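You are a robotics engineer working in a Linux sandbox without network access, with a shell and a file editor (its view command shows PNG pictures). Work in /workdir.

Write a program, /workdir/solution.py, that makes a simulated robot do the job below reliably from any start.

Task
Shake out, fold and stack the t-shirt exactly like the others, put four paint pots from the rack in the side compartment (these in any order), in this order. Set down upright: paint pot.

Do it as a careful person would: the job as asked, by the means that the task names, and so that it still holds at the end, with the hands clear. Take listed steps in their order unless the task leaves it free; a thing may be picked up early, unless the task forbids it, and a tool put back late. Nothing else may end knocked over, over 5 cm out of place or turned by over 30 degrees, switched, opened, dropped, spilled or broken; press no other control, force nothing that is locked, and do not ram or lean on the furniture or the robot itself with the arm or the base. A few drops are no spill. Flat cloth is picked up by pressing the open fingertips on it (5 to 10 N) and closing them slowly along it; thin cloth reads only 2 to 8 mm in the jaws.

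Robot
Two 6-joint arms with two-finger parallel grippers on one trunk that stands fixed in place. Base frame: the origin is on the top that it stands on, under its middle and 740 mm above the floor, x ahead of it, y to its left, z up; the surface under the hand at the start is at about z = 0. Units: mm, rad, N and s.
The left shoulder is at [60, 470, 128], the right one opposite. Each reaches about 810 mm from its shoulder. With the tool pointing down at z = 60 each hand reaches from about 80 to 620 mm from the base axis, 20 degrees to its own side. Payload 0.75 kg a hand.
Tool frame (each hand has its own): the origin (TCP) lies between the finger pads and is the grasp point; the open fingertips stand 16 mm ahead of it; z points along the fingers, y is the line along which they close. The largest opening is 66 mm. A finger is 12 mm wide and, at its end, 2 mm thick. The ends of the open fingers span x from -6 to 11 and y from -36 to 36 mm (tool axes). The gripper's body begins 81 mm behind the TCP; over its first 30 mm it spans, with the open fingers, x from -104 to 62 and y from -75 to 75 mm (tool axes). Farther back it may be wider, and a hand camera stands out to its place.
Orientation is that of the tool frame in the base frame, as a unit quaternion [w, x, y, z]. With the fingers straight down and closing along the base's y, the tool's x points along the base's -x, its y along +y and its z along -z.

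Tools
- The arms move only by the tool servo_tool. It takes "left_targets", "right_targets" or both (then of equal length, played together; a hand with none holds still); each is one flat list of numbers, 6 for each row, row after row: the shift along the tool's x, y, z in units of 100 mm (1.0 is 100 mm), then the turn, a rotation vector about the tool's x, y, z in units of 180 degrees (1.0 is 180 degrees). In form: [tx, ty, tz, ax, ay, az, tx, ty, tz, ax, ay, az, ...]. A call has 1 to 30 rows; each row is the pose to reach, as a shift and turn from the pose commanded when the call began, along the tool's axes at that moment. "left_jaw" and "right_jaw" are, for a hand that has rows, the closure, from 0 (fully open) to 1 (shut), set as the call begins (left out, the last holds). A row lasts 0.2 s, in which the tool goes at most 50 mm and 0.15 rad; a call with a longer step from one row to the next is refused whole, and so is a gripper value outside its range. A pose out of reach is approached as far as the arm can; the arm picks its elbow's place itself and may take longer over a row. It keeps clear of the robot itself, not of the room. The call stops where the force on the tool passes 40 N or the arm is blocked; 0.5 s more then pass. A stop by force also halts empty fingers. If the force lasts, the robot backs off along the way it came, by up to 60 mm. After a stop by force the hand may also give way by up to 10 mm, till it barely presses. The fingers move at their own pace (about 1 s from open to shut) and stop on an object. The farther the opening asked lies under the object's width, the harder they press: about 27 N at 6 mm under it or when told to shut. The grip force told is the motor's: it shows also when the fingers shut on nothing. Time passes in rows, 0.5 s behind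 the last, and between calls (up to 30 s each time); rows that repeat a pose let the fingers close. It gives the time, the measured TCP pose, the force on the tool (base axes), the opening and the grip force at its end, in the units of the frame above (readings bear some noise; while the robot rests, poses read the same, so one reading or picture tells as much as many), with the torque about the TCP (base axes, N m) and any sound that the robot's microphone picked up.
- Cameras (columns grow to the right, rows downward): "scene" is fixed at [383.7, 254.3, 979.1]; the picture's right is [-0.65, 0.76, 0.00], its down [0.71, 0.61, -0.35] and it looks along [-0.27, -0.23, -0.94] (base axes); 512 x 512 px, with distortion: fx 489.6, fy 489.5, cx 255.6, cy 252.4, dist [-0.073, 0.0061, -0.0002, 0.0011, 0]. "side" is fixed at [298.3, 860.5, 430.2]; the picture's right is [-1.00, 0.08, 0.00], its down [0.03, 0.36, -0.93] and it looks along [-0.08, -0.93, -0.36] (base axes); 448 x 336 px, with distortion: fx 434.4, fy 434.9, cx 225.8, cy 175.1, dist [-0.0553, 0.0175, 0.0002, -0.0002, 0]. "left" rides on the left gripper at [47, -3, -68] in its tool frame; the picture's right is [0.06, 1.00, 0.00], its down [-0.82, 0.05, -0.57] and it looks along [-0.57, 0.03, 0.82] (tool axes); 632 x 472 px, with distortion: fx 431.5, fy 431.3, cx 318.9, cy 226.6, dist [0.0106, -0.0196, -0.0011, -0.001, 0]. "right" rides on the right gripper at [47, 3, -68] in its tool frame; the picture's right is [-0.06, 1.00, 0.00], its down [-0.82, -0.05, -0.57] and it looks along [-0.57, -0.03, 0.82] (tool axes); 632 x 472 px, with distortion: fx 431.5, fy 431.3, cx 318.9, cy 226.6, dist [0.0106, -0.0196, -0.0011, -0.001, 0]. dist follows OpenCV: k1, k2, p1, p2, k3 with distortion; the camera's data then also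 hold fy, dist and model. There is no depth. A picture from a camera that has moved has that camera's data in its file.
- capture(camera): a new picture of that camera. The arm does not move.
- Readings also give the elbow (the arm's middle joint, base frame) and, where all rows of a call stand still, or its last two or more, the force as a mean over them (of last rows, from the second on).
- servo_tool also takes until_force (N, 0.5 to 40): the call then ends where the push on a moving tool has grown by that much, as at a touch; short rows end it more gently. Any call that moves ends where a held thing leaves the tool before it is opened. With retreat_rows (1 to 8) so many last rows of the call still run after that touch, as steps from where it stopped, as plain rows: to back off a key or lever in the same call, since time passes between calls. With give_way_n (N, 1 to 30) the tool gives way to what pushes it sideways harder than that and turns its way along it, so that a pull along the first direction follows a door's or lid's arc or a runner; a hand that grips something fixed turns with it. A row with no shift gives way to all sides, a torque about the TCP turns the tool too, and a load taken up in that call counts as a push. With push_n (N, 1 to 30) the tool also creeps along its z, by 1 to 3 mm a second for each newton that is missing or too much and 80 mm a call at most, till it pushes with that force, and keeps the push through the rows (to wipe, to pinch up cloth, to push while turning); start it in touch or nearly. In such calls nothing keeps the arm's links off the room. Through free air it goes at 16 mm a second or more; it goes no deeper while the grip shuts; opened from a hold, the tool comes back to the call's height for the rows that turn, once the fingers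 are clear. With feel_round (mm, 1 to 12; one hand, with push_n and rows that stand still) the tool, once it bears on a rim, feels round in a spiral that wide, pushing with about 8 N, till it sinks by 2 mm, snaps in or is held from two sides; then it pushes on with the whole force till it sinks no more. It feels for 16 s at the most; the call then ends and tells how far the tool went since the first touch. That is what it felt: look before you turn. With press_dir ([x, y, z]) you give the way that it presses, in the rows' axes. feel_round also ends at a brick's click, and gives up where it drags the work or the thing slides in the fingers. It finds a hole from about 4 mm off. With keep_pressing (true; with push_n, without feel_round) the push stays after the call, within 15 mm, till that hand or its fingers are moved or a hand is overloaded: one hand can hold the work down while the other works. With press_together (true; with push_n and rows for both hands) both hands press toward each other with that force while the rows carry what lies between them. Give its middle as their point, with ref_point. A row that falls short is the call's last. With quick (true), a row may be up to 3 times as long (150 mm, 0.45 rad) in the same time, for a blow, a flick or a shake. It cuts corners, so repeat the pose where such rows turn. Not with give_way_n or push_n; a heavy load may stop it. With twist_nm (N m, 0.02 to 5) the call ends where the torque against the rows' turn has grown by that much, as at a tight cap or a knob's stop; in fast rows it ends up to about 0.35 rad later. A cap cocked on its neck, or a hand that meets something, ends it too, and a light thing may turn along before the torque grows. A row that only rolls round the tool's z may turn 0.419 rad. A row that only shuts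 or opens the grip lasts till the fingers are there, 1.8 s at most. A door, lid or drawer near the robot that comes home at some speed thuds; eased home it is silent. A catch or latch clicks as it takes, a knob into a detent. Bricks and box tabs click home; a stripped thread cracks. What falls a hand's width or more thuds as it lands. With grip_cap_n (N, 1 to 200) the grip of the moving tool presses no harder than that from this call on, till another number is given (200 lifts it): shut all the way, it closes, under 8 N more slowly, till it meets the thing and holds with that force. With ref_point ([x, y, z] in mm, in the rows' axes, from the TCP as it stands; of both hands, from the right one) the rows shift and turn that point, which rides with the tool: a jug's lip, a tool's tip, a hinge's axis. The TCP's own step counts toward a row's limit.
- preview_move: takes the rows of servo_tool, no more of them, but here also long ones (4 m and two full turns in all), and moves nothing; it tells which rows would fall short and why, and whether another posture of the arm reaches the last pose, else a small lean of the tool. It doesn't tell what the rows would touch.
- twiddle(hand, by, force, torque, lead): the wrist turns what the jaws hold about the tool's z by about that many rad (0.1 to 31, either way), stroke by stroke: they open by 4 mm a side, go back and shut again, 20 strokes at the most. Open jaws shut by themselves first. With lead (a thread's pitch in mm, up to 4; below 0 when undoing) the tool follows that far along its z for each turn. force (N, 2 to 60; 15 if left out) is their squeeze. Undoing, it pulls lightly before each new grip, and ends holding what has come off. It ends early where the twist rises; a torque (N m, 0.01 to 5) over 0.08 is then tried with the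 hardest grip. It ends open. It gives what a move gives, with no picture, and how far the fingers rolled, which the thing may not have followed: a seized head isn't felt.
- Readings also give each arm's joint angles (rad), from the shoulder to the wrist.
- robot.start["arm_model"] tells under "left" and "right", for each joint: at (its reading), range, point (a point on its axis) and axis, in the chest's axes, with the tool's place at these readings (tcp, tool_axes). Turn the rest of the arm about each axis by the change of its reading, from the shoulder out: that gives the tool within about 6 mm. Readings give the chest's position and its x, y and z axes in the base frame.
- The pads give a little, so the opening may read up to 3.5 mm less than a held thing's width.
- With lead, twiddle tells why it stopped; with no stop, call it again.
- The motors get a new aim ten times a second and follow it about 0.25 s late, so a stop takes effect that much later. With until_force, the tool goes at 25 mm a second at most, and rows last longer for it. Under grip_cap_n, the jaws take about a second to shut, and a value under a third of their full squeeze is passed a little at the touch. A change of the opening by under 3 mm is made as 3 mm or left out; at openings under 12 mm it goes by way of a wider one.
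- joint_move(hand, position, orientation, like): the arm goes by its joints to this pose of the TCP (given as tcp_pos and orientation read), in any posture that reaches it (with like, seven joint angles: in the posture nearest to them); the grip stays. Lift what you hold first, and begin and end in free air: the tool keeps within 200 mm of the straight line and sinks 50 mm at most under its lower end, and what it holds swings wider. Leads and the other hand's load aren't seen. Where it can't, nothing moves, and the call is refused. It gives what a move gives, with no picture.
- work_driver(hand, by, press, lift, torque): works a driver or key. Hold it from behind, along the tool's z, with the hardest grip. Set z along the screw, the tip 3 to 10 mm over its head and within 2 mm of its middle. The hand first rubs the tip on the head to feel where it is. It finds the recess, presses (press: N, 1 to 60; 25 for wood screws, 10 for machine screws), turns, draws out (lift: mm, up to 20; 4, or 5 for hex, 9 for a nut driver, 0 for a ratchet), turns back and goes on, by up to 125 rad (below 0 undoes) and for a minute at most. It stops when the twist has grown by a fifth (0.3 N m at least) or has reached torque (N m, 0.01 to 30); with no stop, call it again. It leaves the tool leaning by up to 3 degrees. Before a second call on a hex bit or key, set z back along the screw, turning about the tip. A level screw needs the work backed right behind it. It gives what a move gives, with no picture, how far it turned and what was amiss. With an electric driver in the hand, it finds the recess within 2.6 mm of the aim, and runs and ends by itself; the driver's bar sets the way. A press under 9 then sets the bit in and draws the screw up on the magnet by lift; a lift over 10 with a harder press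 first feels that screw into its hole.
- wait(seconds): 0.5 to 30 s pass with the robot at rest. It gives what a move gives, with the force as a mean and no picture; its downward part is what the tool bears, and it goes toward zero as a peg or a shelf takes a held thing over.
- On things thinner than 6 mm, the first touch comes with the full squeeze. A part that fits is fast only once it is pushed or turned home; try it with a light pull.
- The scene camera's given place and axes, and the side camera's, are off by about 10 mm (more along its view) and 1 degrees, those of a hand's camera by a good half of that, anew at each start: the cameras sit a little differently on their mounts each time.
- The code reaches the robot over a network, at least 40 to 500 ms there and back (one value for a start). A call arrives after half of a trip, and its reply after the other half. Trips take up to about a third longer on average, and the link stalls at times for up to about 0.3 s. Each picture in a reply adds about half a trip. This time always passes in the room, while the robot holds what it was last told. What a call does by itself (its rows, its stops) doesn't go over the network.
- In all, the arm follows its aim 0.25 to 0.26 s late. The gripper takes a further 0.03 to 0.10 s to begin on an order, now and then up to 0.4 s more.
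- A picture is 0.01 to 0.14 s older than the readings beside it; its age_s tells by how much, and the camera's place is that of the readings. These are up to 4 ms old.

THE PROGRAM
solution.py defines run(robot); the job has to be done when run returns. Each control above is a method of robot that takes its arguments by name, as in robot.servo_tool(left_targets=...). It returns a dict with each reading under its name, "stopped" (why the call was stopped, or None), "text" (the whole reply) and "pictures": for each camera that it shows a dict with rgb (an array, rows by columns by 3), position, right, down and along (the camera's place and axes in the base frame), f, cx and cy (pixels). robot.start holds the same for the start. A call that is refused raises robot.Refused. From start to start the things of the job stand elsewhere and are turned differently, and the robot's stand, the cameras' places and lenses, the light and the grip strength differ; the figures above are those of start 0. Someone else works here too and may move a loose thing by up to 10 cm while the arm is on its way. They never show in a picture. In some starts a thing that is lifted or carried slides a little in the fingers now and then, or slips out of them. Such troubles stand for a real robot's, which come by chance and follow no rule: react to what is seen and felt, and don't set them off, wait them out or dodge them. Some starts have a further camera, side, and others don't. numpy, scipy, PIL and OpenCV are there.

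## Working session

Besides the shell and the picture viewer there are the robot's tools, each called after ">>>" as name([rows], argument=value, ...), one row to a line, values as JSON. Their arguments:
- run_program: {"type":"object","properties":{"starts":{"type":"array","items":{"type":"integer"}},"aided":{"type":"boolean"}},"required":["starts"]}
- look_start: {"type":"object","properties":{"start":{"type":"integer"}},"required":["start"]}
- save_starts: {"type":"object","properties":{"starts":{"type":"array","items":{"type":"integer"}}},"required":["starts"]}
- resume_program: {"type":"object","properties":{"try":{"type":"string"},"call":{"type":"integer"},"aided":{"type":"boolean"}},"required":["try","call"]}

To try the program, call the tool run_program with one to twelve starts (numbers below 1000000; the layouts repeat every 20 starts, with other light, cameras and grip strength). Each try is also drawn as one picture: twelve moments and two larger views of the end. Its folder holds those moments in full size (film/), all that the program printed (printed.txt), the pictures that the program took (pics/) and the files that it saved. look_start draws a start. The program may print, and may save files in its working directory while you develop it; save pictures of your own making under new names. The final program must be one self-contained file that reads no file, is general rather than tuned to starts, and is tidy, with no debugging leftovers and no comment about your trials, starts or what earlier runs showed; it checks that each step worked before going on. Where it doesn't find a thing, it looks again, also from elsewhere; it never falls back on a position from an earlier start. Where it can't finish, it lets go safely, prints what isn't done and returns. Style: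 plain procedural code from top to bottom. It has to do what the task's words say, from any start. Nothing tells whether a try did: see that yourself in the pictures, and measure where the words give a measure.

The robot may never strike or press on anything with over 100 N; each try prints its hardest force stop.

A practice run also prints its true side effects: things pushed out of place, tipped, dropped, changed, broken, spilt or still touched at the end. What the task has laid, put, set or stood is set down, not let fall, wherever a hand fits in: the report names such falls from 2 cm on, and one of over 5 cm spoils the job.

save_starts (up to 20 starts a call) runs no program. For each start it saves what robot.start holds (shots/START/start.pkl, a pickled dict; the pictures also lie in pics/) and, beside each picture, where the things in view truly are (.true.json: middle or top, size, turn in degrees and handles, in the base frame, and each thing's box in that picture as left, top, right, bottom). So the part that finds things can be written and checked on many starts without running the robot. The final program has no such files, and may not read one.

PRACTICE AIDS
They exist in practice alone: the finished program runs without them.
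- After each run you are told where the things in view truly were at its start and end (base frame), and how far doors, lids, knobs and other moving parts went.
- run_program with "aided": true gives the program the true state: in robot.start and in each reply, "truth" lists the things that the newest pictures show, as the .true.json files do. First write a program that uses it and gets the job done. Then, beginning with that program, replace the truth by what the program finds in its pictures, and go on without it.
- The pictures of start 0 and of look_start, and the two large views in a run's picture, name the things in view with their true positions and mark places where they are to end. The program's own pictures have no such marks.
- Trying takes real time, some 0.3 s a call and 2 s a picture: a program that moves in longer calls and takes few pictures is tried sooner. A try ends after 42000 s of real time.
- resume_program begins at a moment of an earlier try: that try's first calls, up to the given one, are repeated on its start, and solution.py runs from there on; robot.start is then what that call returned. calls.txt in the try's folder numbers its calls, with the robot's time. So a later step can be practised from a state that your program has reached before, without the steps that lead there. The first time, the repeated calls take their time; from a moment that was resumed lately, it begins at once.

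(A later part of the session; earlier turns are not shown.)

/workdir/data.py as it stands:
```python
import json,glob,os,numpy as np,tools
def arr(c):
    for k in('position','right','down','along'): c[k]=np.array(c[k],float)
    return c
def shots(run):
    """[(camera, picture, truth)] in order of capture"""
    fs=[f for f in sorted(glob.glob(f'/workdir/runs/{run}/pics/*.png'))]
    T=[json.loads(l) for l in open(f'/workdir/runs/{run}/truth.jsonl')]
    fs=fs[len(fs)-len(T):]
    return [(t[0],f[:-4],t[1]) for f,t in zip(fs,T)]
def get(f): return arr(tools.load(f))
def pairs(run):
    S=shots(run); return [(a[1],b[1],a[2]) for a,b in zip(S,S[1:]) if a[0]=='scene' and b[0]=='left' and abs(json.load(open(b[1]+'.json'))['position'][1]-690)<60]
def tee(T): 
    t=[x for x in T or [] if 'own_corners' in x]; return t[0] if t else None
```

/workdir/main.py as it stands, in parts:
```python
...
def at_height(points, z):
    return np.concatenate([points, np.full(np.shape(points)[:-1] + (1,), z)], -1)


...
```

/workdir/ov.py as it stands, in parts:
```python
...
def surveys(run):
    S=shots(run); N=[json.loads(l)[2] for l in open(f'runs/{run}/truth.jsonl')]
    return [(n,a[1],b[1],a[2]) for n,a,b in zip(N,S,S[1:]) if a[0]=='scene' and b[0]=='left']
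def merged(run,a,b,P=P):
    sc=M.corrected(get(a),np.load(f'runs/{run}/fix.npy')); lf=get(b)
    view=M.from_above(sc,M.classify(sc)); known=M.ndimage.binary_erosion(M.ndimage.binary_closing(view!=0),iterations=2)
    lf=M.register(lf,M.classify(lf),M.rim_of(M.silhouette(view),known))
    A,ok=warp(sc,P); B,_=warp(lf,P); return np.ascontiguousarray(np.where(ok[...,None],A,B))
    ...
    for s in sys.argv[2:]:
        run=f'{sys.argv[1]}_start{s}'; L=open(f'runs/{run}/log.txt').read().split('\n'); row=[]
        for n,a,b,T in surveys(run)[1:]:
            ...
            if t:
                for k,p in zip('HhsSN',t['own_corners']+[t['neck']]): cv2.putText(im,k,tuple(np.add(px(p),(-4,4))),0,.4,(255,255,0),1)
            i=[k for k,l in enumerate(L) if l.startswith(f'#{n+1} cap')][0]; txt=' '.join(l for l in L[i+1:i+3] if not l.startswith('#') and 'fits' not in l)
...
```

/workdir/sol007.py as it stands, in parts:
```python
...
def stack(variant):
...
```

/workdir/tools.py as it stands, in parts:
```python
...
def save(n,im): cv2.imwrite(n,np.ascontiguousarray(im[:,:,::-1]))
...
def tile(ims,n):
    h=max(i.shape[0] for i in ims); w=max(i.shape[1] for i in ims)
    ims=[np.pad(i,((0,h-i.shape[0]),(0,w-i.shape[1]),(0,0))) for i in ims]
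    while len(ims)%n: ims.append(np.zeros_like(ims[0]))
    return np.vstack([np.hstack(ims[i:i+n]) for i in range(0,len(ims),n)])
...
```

View /workdir/v/a.png

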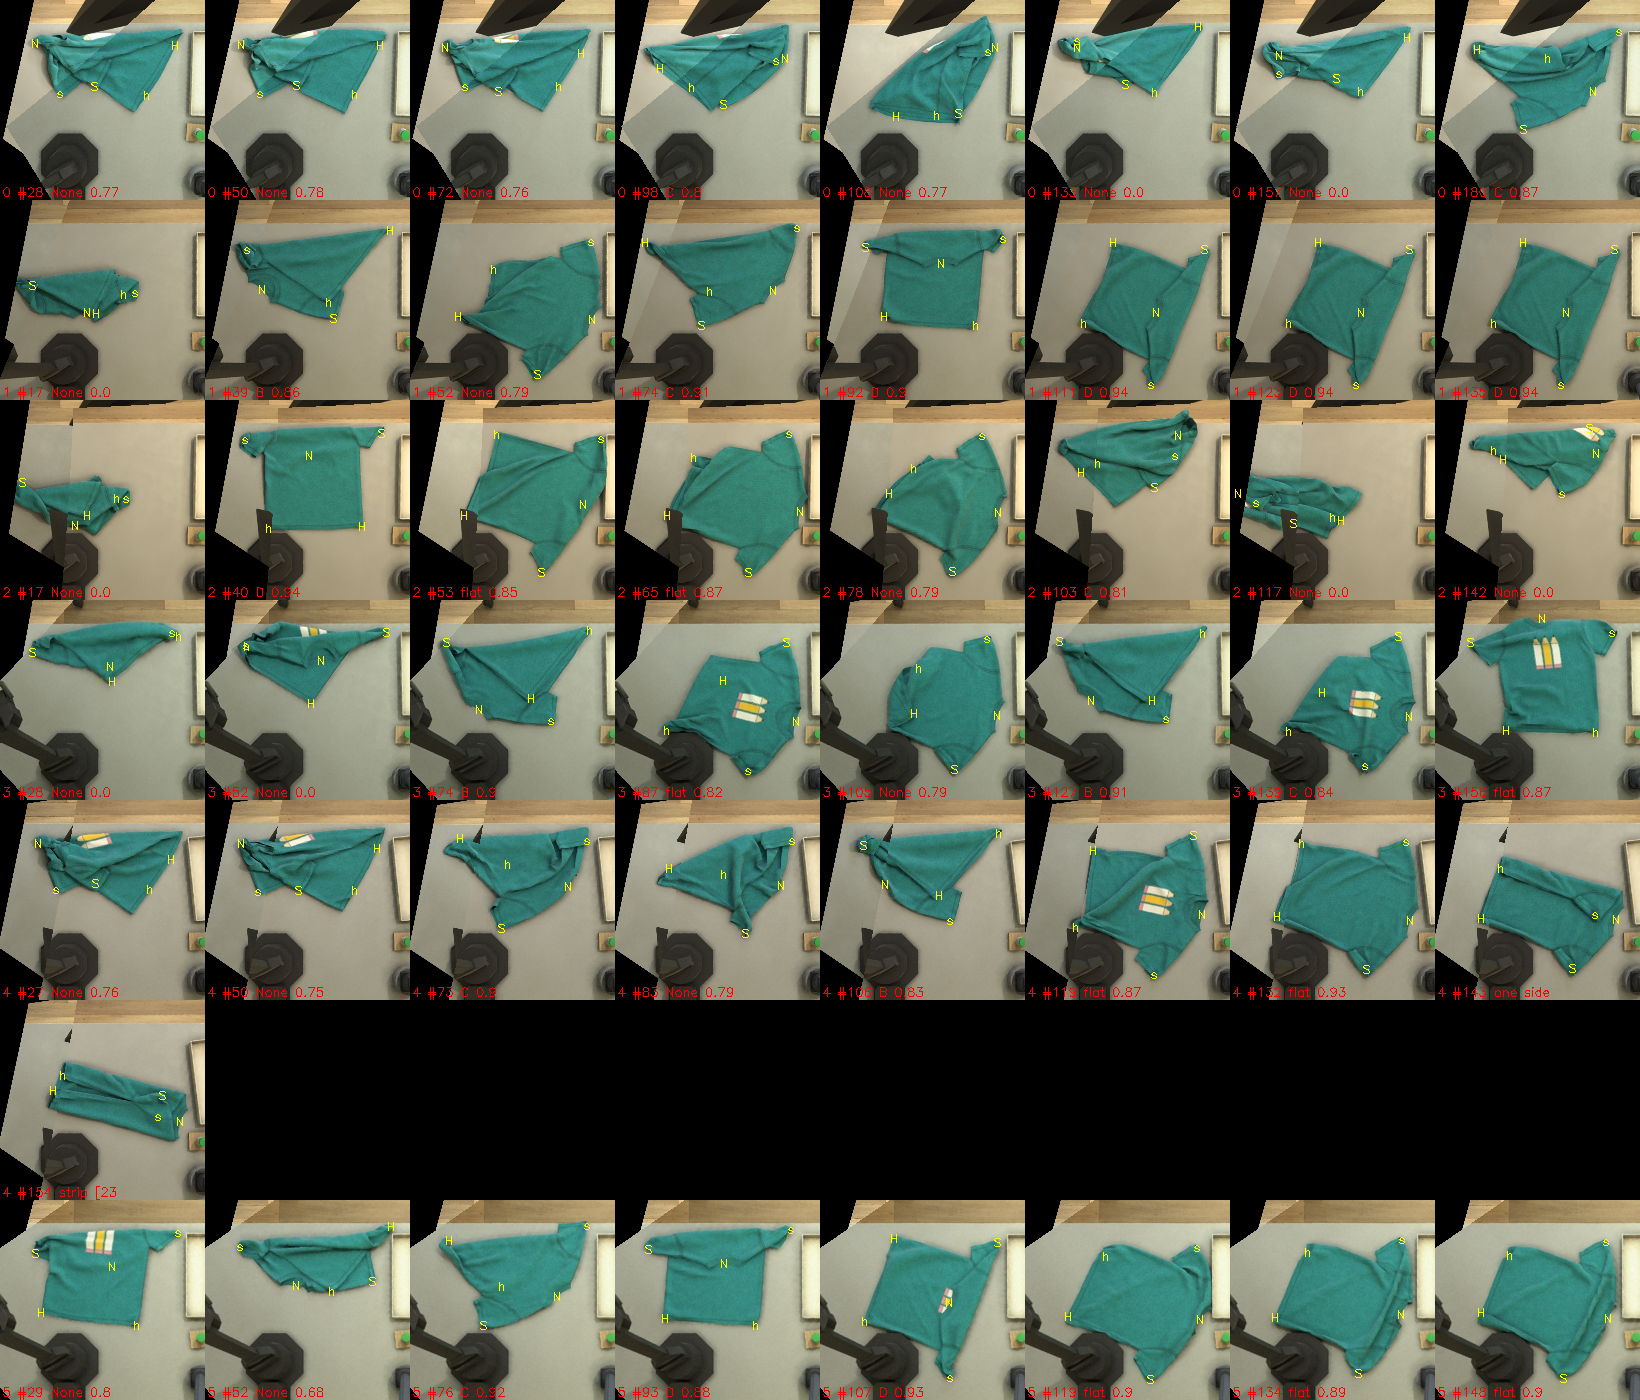

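View /workdir/v/b.png

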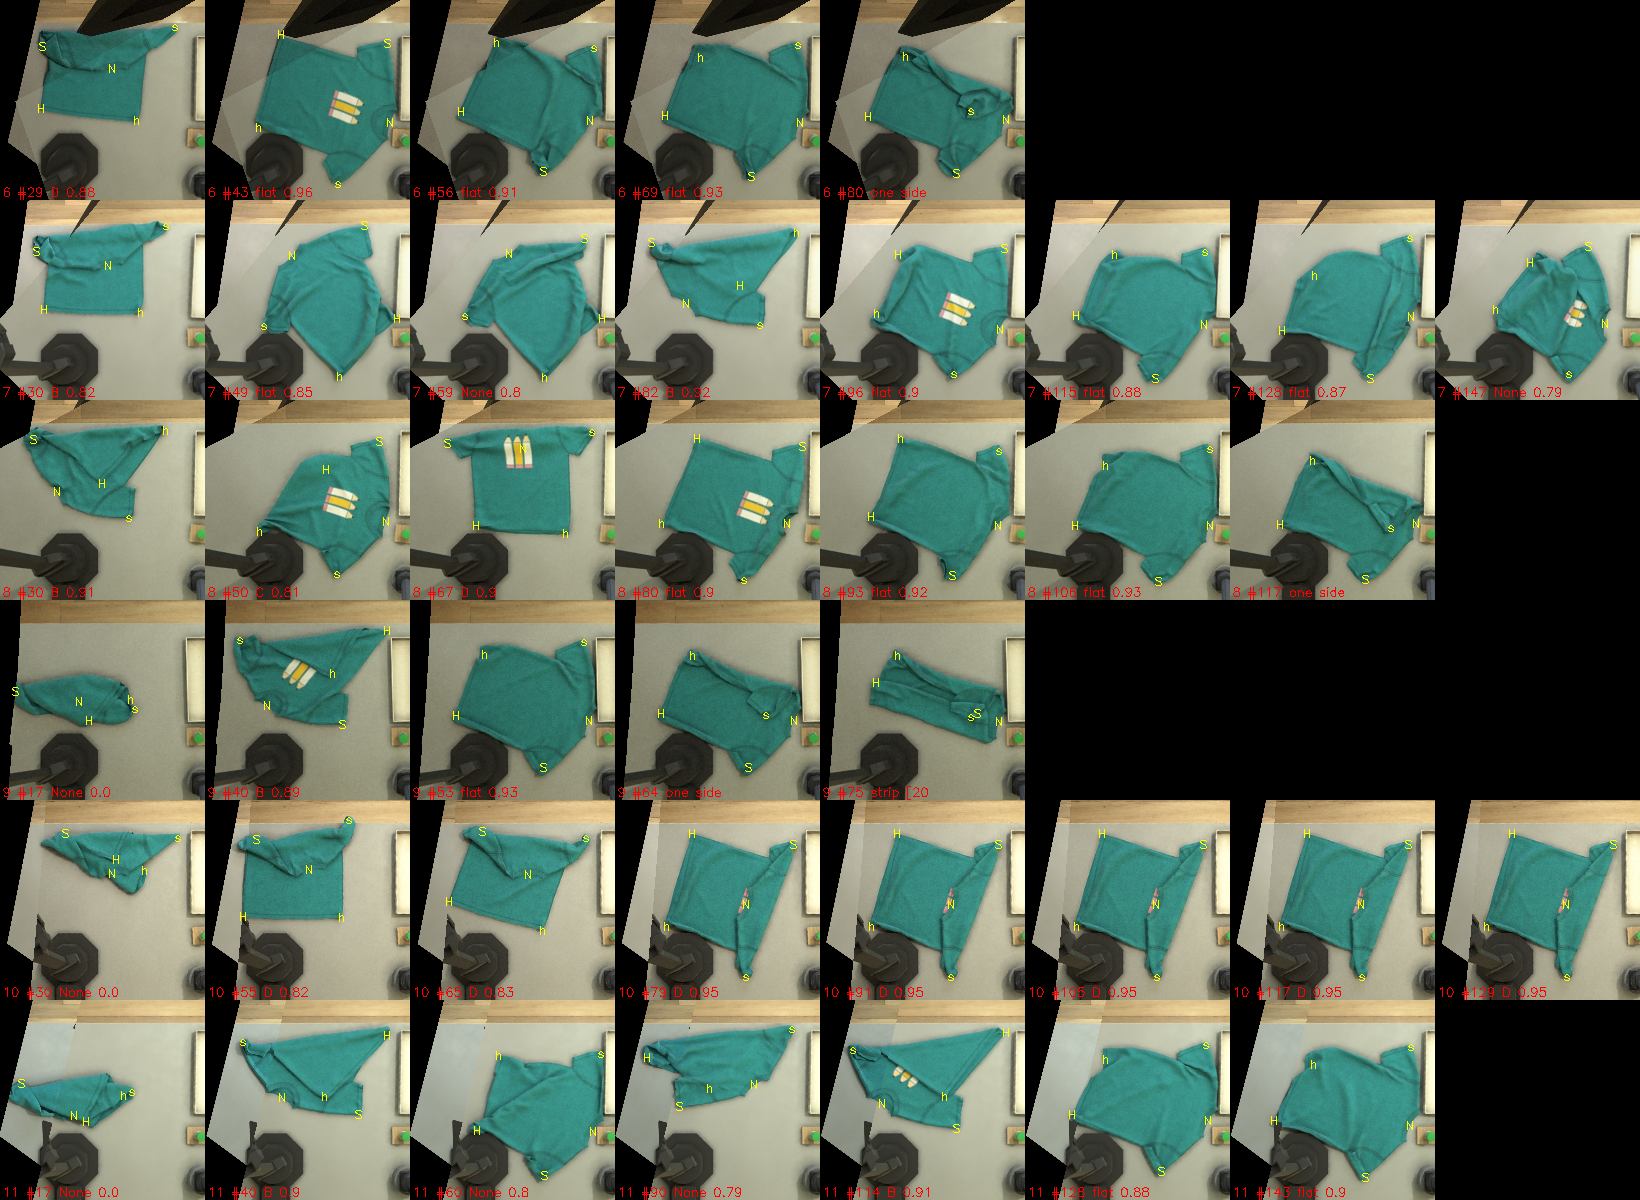

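```bash
cd /workdir && cat > zoom.py <<'EOF'
"""python zoom.py RUN s:n s:n ..."""
import ov,sys,os,numpy as np,cv2,main as M; from tools import tile,save; from data import tee
MM=float(os.environ.get('MM',1.7)); X,Y=np.meshgrid(np.arange(590,-40,-MM),np.arange(620,0,-MM),indexing='ij'); P=M.at_height(np.stack([X,Y],-1),4.); ims=[]
for a in sys.argv[2:]:
    s,n=a.split(':'); run=f'{sys.argv[1]}_start{s}'; x=[v for v in ov.surveys(run) if v[0]==int(n)][0]
    im=ov.merged(run,x[1],x[2],P); im=np.uint8(np.clip(im*1.35,0,255)); t=tee(x[3])
    if t:
        for p in t['own_corners']+[t['neck']]: cv2.putText(im,f'.{int(p[2])}',(int((620-p[1])/MM)-2,int((590-p[0])/MM)+1),0,.4,(255,255,0),1)
    cv2.putText(im,a,(2,im.shape[0]-4),0,.5,(255,0,0),1); ims.append(im)
save(os.environ.get('O','v/a.png'),tile(ims,int(os.environ.get('W',4))))
EOF
python zoom.py 011 6:43 6:56 6:69 8:93 8:106 9:53 11:143 5:148; grep -n -B3 -A3 'SETBACK a pose' runs/011_start{1,6,8}/log.txt | grep -v press | cut -c1-210 | sed 's/runs.011_//' | head -40; grep -h -o 'out of reach[^.]*' runs/011_start*/text.txt | cut -c1-150 | head; sed -n '/strip/,/POTS/p' runs/011_start9/log.txt | cut -c1-220
```

```text
start1/log.txt-138-#99[99s] servo t=233.6  | l [654 221 516] e=[5 0 6] F=[-6  1 -3] w=3.5 | r [485 -38 506] e=[ 8 11 -4] F=[12 12 11] w=5.1
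start1/log.txt-139-#100[40s] servo t=236.0  | l [650 220 514] e=[ 1 -1  4] F=[-15   7 -12] w=3.5 | r [480 -47 513] e=[3 3 3] F=[-11 -10 -12] w=5.1
start1/log.txt-140-#101[99s] servo t=241.3  | l [206 500  46] e=[ 4 -5  4] F=[6 0 0] w=3.5 | r [ 29 229  47] e=[-1 -6  5] F=[  1 -20   0] w=4.8
start1/log.txt:141:SETBACK a pose was out of reach
start1/log.txt-142-#102[27s] servo t=243.0  | l [218 496  51] e=[12 -5  5] F=[14 -6  5] w=46.7 | r [ 29 230  47] e=[0 1 0] F=[  1 -20   0] w=4.8
start1/log.txt-143-#103[19s] servo t=244.5  | l [200 502 150] e=[-6  2 -6] F=[ 0 -1 -4] w=49.9 | r [ 29 231  47] e=[0 1 0] F=[  1 -17   0] w=4.8
start1/log.txt-144-#104[35s] servo t=246.9  | l [397 660 342] e=[-3  0  2] F=[-9 -5 -9] w=49.9 | r [ 29 231  48] e=[0 1 0] F=[  0 -16   1] w=4.8
--
start1/log.txt-153-   fits {'flat': 0.77, 'by the sleeves': 0.94, 'by sleeve +1': 0.78, 'by sleeve -1': 0.78}
start1/log.txt-154-ROUND by the sleeves 0.94 [165.5  47.5  67.8] area 123900.0 print 12.0 sides {-1: (array([ 24., 262.]), array([216., 506.])), 1: (array([447.2,  70.9]), array([469.6, 392.5]))}
start1/log.txt-155-#113[95s] servo t=267.6  | l [216 508  58] e=[-2  0 17] F=[0 1 4] w=37.7 | r [ 26 248  50] e=[ 2 -5  7] F=[ 0 -8  2] w=38.0
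start1/log.txt:156:SETBACK a pose was out of reach
start1/log.txt-157-#114[14s] servo t=268.9  | l [216 508  57] e=[ 0  0 -1] F=[0 0 3] w=49.9 | r [ 26 248  50] e=[0 0 0] F=[ 0 -5  2] w=38.0
start1/log.txt-158-#115[14s] servo t=270.3  | l [213 507 160] e=[-2 -1 -8] F=[ 0 -2 -4] w=49.9 | r [ 26 248  50] e=[0 0 0] F=[ 0 -5  2] w=38.0
start1/log.txt-159-#116[39s] servo t=275.2  | l [402 656 341] e=[ 2 -4  1] F=[-10  -6 -10] w=49.9 | r [ 26 248  50] e=[ 0  0 -1] F=[ 1 -5  2] w=38.0
--
start1/log.txt-168-   fits {'flat': 0.77, 'by the sleeves': 0.94, 'by sleeve +1': 0.78, 'by sleeve -1': 0.78}
start1/log.txt-169-ROUND by the sleeves 0.94 [167.1  46.9  68.1] area 123944.0 print 20.0 sides {-1: (array([ 24., 262.]), array([216., 506.])), 1: (array([447.2,  70.9]), array([469.6, 392.5]))}
start1/log.txt-170-#125[93s] servo t=295.4  | l [216 508  57] e=[-2  0 16] F=[1 0 3] w=37.7 | r [ 27 249  51] e=[ 3 -3  7] F=[ 0 -5  2] w=38.0
start1/log.txt:171:SETBACK a pose was out of reach
start1/log.txt-172-#126[17s] servo t=296.6  | l [216 508  56] e=[ 0  0 -1] F=[ 0 -1  3] w=49.9 | r [ 27 250  51] e=[0 0 0] F=[0 1 3] w=38.0
start1/log.txt-173-#127[14s] servo t=298.1  | l [213 507 160] e=[-3 -1 -7] F=[ 0  0 -4] w=49.9 | r [ 27 249  50] e=[0 0 0] F=[0 1 3] w=38.0
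start1/log.txt-174-#128[42s] servo t=303.0  | l [400 657 343] e=[ 0 -3  3] F=[-10  -7 -10] w=49.9 | r [ 26 249  49] e=[-1  0 -2] F=[0 0 1] w=38.0
--
start1/log.txt-183-   fits {'flat': 0.77, 'by the sleeves': 0.94, 'by sleeve +1': 0.78, 'by sleeve -1': 0.78}
start1/log.txt-184-ROUND by the sleeves 0.94 [166.8  46.9  68. ] area 123940.0 print 20.0 sides {-1: (array([ 24., 262.]), array([216., 506.])), 1: (array([447.2,  70.9]), array([469.6, 392.5]))}
start1/log.txt-185-#137[55s] servo t=323.4  | l [217 509  55] e=[ 0  1 14] F=[0 2 3] w=37.7 | r [ 26 247  49] e=[ 2 -5  5] F=[  1 -14   2] w=38.0
start1/log.txt:186:SETBACK a pose was out of reach
start1/log.txt-187-#138[10s] servo t=324.7  | l [217 509  54] e=[ 0  0 -1] F=[0 0 3] w=49.9 | r [ 26 248  50] e=[0 1 0] F=[ 1 -9  1] w=38.0
start1/log.txt-188-#139[12s] servo t=326.2  | l [214 508 159] e=[-3 -1 -6] F=[-1  0 -5] w=49.9 | r [ 26 248  49] e=[-1  1  0] F=[ 0 -8  1] w=38.0
start1/log.txt-189-#140[47s] servo t=331.1  | l [400 656 339] e=[ 0 -4 -1] F=[ -9  -6 -10] w=49.9 | r [ 25 248  49] e=[-1  1  0] F=[ 1 -7  1] w=38.0
--
start6/log.txt-115-  one side [209.5  66.6  68.7] [-249.3   99.8 -176.9  127.2]
start6/log.txt-116-FOLD -1 {'right': array([-236.6,   99.1]), 'left': array([-159.3,  438.3])}
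start6/log.txt-117-#82[69s] servo t=196.0  | l [222 534  46] e=[ 0 -1  5] F=[0 0 2] w=38.1 | r [ 27 232  54] e=[ 2 -4 10] F=[  0 -11   0] w=38.1
start6/log.txt:118:SETBACK a pose was out of reach
start6/log.txt-119-#83[11s] servo t=197.2  | l [222 534  44] e=[ 0  0 -2] F=[2 1 2] w=49.9 | r [ 27 232  54] e=[0 0 0] F=[  1 -12   1] w=38.1
start6/log.txt-120-#84[13s] servo t=198.6  | l [216 533 151] e=[-5 -1 -5] F=[ 0 -3 -4] w=49.9 | r [ 27 232  54] e=[0 0 0] F=[  1 -10   1] w=38.1
start6/log.txt-121-#85[52s] servo t=203.8  | l [399 660 343] e=[-1  0  3] F=[-9 -6 -8] w=49.9 | r [ 27 233  53] e=[ 0  1 -1] F=[ 0 -9  0] w=38.1
--
out of reach, approached as far as the arm can: row 22 (row 22: the arm would meet the robot's body; short by 5
out of reach, approached as far as the arm can: row 28 (row 28: the arm would meet the robot's body; short by 15
out of reach, approached as far as the arm can: row 28 (row 28: the arm would meet the robot's body; short by 15
out of reach, approached as far as the arm can: row 28 (row 28: the arm would meet the robot's body; short by 12
out of reach, approached as far as the arm can: row 28 (row 28: the arm would meet the robot's body; short by 8
out of reach, approached as far as the arm can: row 1 (row 1: the arm would meet the robot's body; short by 8
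out of reach, approached as far as the arm can: row 28 (row 28: the arm would meet the robot's body; short by 9
out of reach, approached as far as the arm can: row 28 (row 28: the arm would meet the robot's body; short by 7
out of reach, approached as far as the arm can: row 1 (row 1: the arm would meet the robot's body; short by 9
out of reach, approached as far as the arm can: row 22 (row 22: the arm would meet the robot's body; short by 14
  strip [203.   79.3  68.2] [ -90.8  103.9 -103.8   88.9]
#77[6s] servo t=186.7  | l [292  66  52] e=[2 3 7] F=[ 2 -2  4] w=50.0 | r [126 122  54] e=[-2 -3  9] F=[  0 -19  -1] w=50.0
#78 cap scene TRUE [[343, 519, 8], [442, 441, 2], [221, 176, 11], [231, 154, 43]] [201, 76, 2] 0.49 49.0
   changed 0.0
#79[9s] servo t=188.8  | l [292  64  24] e=[3 3 9] F=[ 2 -1  7] w=49.6 | r [128 124  21] e=[-2 -4 11] F=[  0 -19   1] w=50.2
   press ('right', [0.1, -0.9, -1.9], 3.3) ('left', [1.1, -0.1, 0.3], 3.8)
#80[15s] servo t=190.0  | l [292  64  24] e=[ 3  3 12] F=[1 0 8] w=49.6 | r [129 124  21] e=[-2 -4 15] F=[  0 -11   6] w=50.4
   press ('right', [0.2, -0.7, -1.8], 7.6) ('left', [1.1, -0.1, 0.2], 4.8)
#81[80s] servo t=195.9  | l [287  58  23] e=[-2 -3 11] F=[ 2 -5  8] w=8.2 | r [128 125  18] e=[-2 -3 12] F=[ -1 -16   1] w=1.6
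#82[68s] servo t=200.0  | l [297  27 536] e=[  9 -12 -14] F=[ 4 -6  4] w=5.6 | r [135 121 543] e=[11 13 -7] F=[0 5 0] w=1.6
#83[126s] servo t=205.5  | l [325 -92 551] e=[  3 -10   1] F=[ 3 -4  5] w=12.2 | r [ 331 -256  549] e=[ 6  4 -1] F=[2 2 2] w=1.4
#84 cap side TRUE [[296, -216, 84], [326, -84, 111], [286, -151, 449], [323, -273, 364]] [323, -170, 539] 0.1 568.0
#85[91s] servo t=209.5  | l [494 -82 278] e=[-2 -3 -2] F=[-10   8  -6] w=10.0 | r [ 500 -254  290] e=[-1  2 10] F=[2 0 3] w=1.4
#86 cap side TRUE [[323, -294, 5], [353, -78, 6], [450, -133, 163], [512, -299, 109]] [500, -164, 264] 0.28 287.0
#87 cap scene TRUE [[323, -294, 5], [353, -78, 6], [450, -135, 163], [513, -300, 109]] [499, -164, 264] 0.28 287.0
#88[45s] servo t=214.1  | l [275 -80  71] e=[-2  3 -9] F=[  9 -19  -3] w=5.0 | r [ 281 -264   84] e=[ 0 -2  4] F=[1 0 2] w=1.4
#89 cap side TRUE [[323, -295, 2], [354, -79, 4], [293, -125, 4], [324, -306, 9]] [278, -161, 65] 0.31 82.0
#90[27s] servo t=216.2  | l [276 -80  72] e=[-2  3 -8] F=[ 4 -9 -3] w=42.0 | r [ 281 -264   83] e=[-1 -2  3] F=[1 0 3] w=41.4
#91[7s] servo t=217.9  | l [235 -71 229] e=[-2  2  6] F=[-7 16 -7] w=42.0 | r [ 238 -276  218] e=[-4 -2 -4] F=[-1  0 -3] w=41.4
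#92[2s] servo t=222.0  | l [397 660 340] e=[-3  0  0] F=[-9 -6 -9] w=66.0 | r [ 278 -429  278] e=[-2  1 -2] F=[-4 -1 -5] w=66.0
#93 cap scene TRUE [[323, -295, 2], [354, -79, 3], [297, -130, 1], [324, -306, 8]] [209, -159, 2] 0.36 49.0
#94[1s] servo t=224.8  | l [398 660 340] e=[-2  0  0] F=[-9 -5 -9] w=66.0 | r [ 350 -191  333] e=[ 0 -1  3] F=[-7 -8 -9] w=66.0
#95 cap right TRUE [[323, -295, 2], [354, -79, 3], [297, -130, 1], [324, -306, 8]] [209, -159, 2] 0.36 49.0
#96 cap side TRUE [[323, -295, 2], [354, -79, 3], [297, -130, 1], [324, -306, 8]] [209, -159, 2] 0.36 49.0
#97[1s] servo t=228.2  | l [398 660 341] e=[-2  0  1] F=[-8 -5 -6] w=66.0 | r [ 283 -428  280] e=[3 2 0] F=[5 1 5] w=66.0
#98 cap scene TRUE [[323, -295, 2], [354, -79, 3], [297, -130, 1], [324, -306, 8]] [209, -159, 2] 0.36 49.0
POTS {'green': array([149.7,  11.2]), 'blue': array([148.8, -48.5]), 'yellow': array([ 147.4, -109.7]), 'red': array([ 145.2, -168.3])}
```

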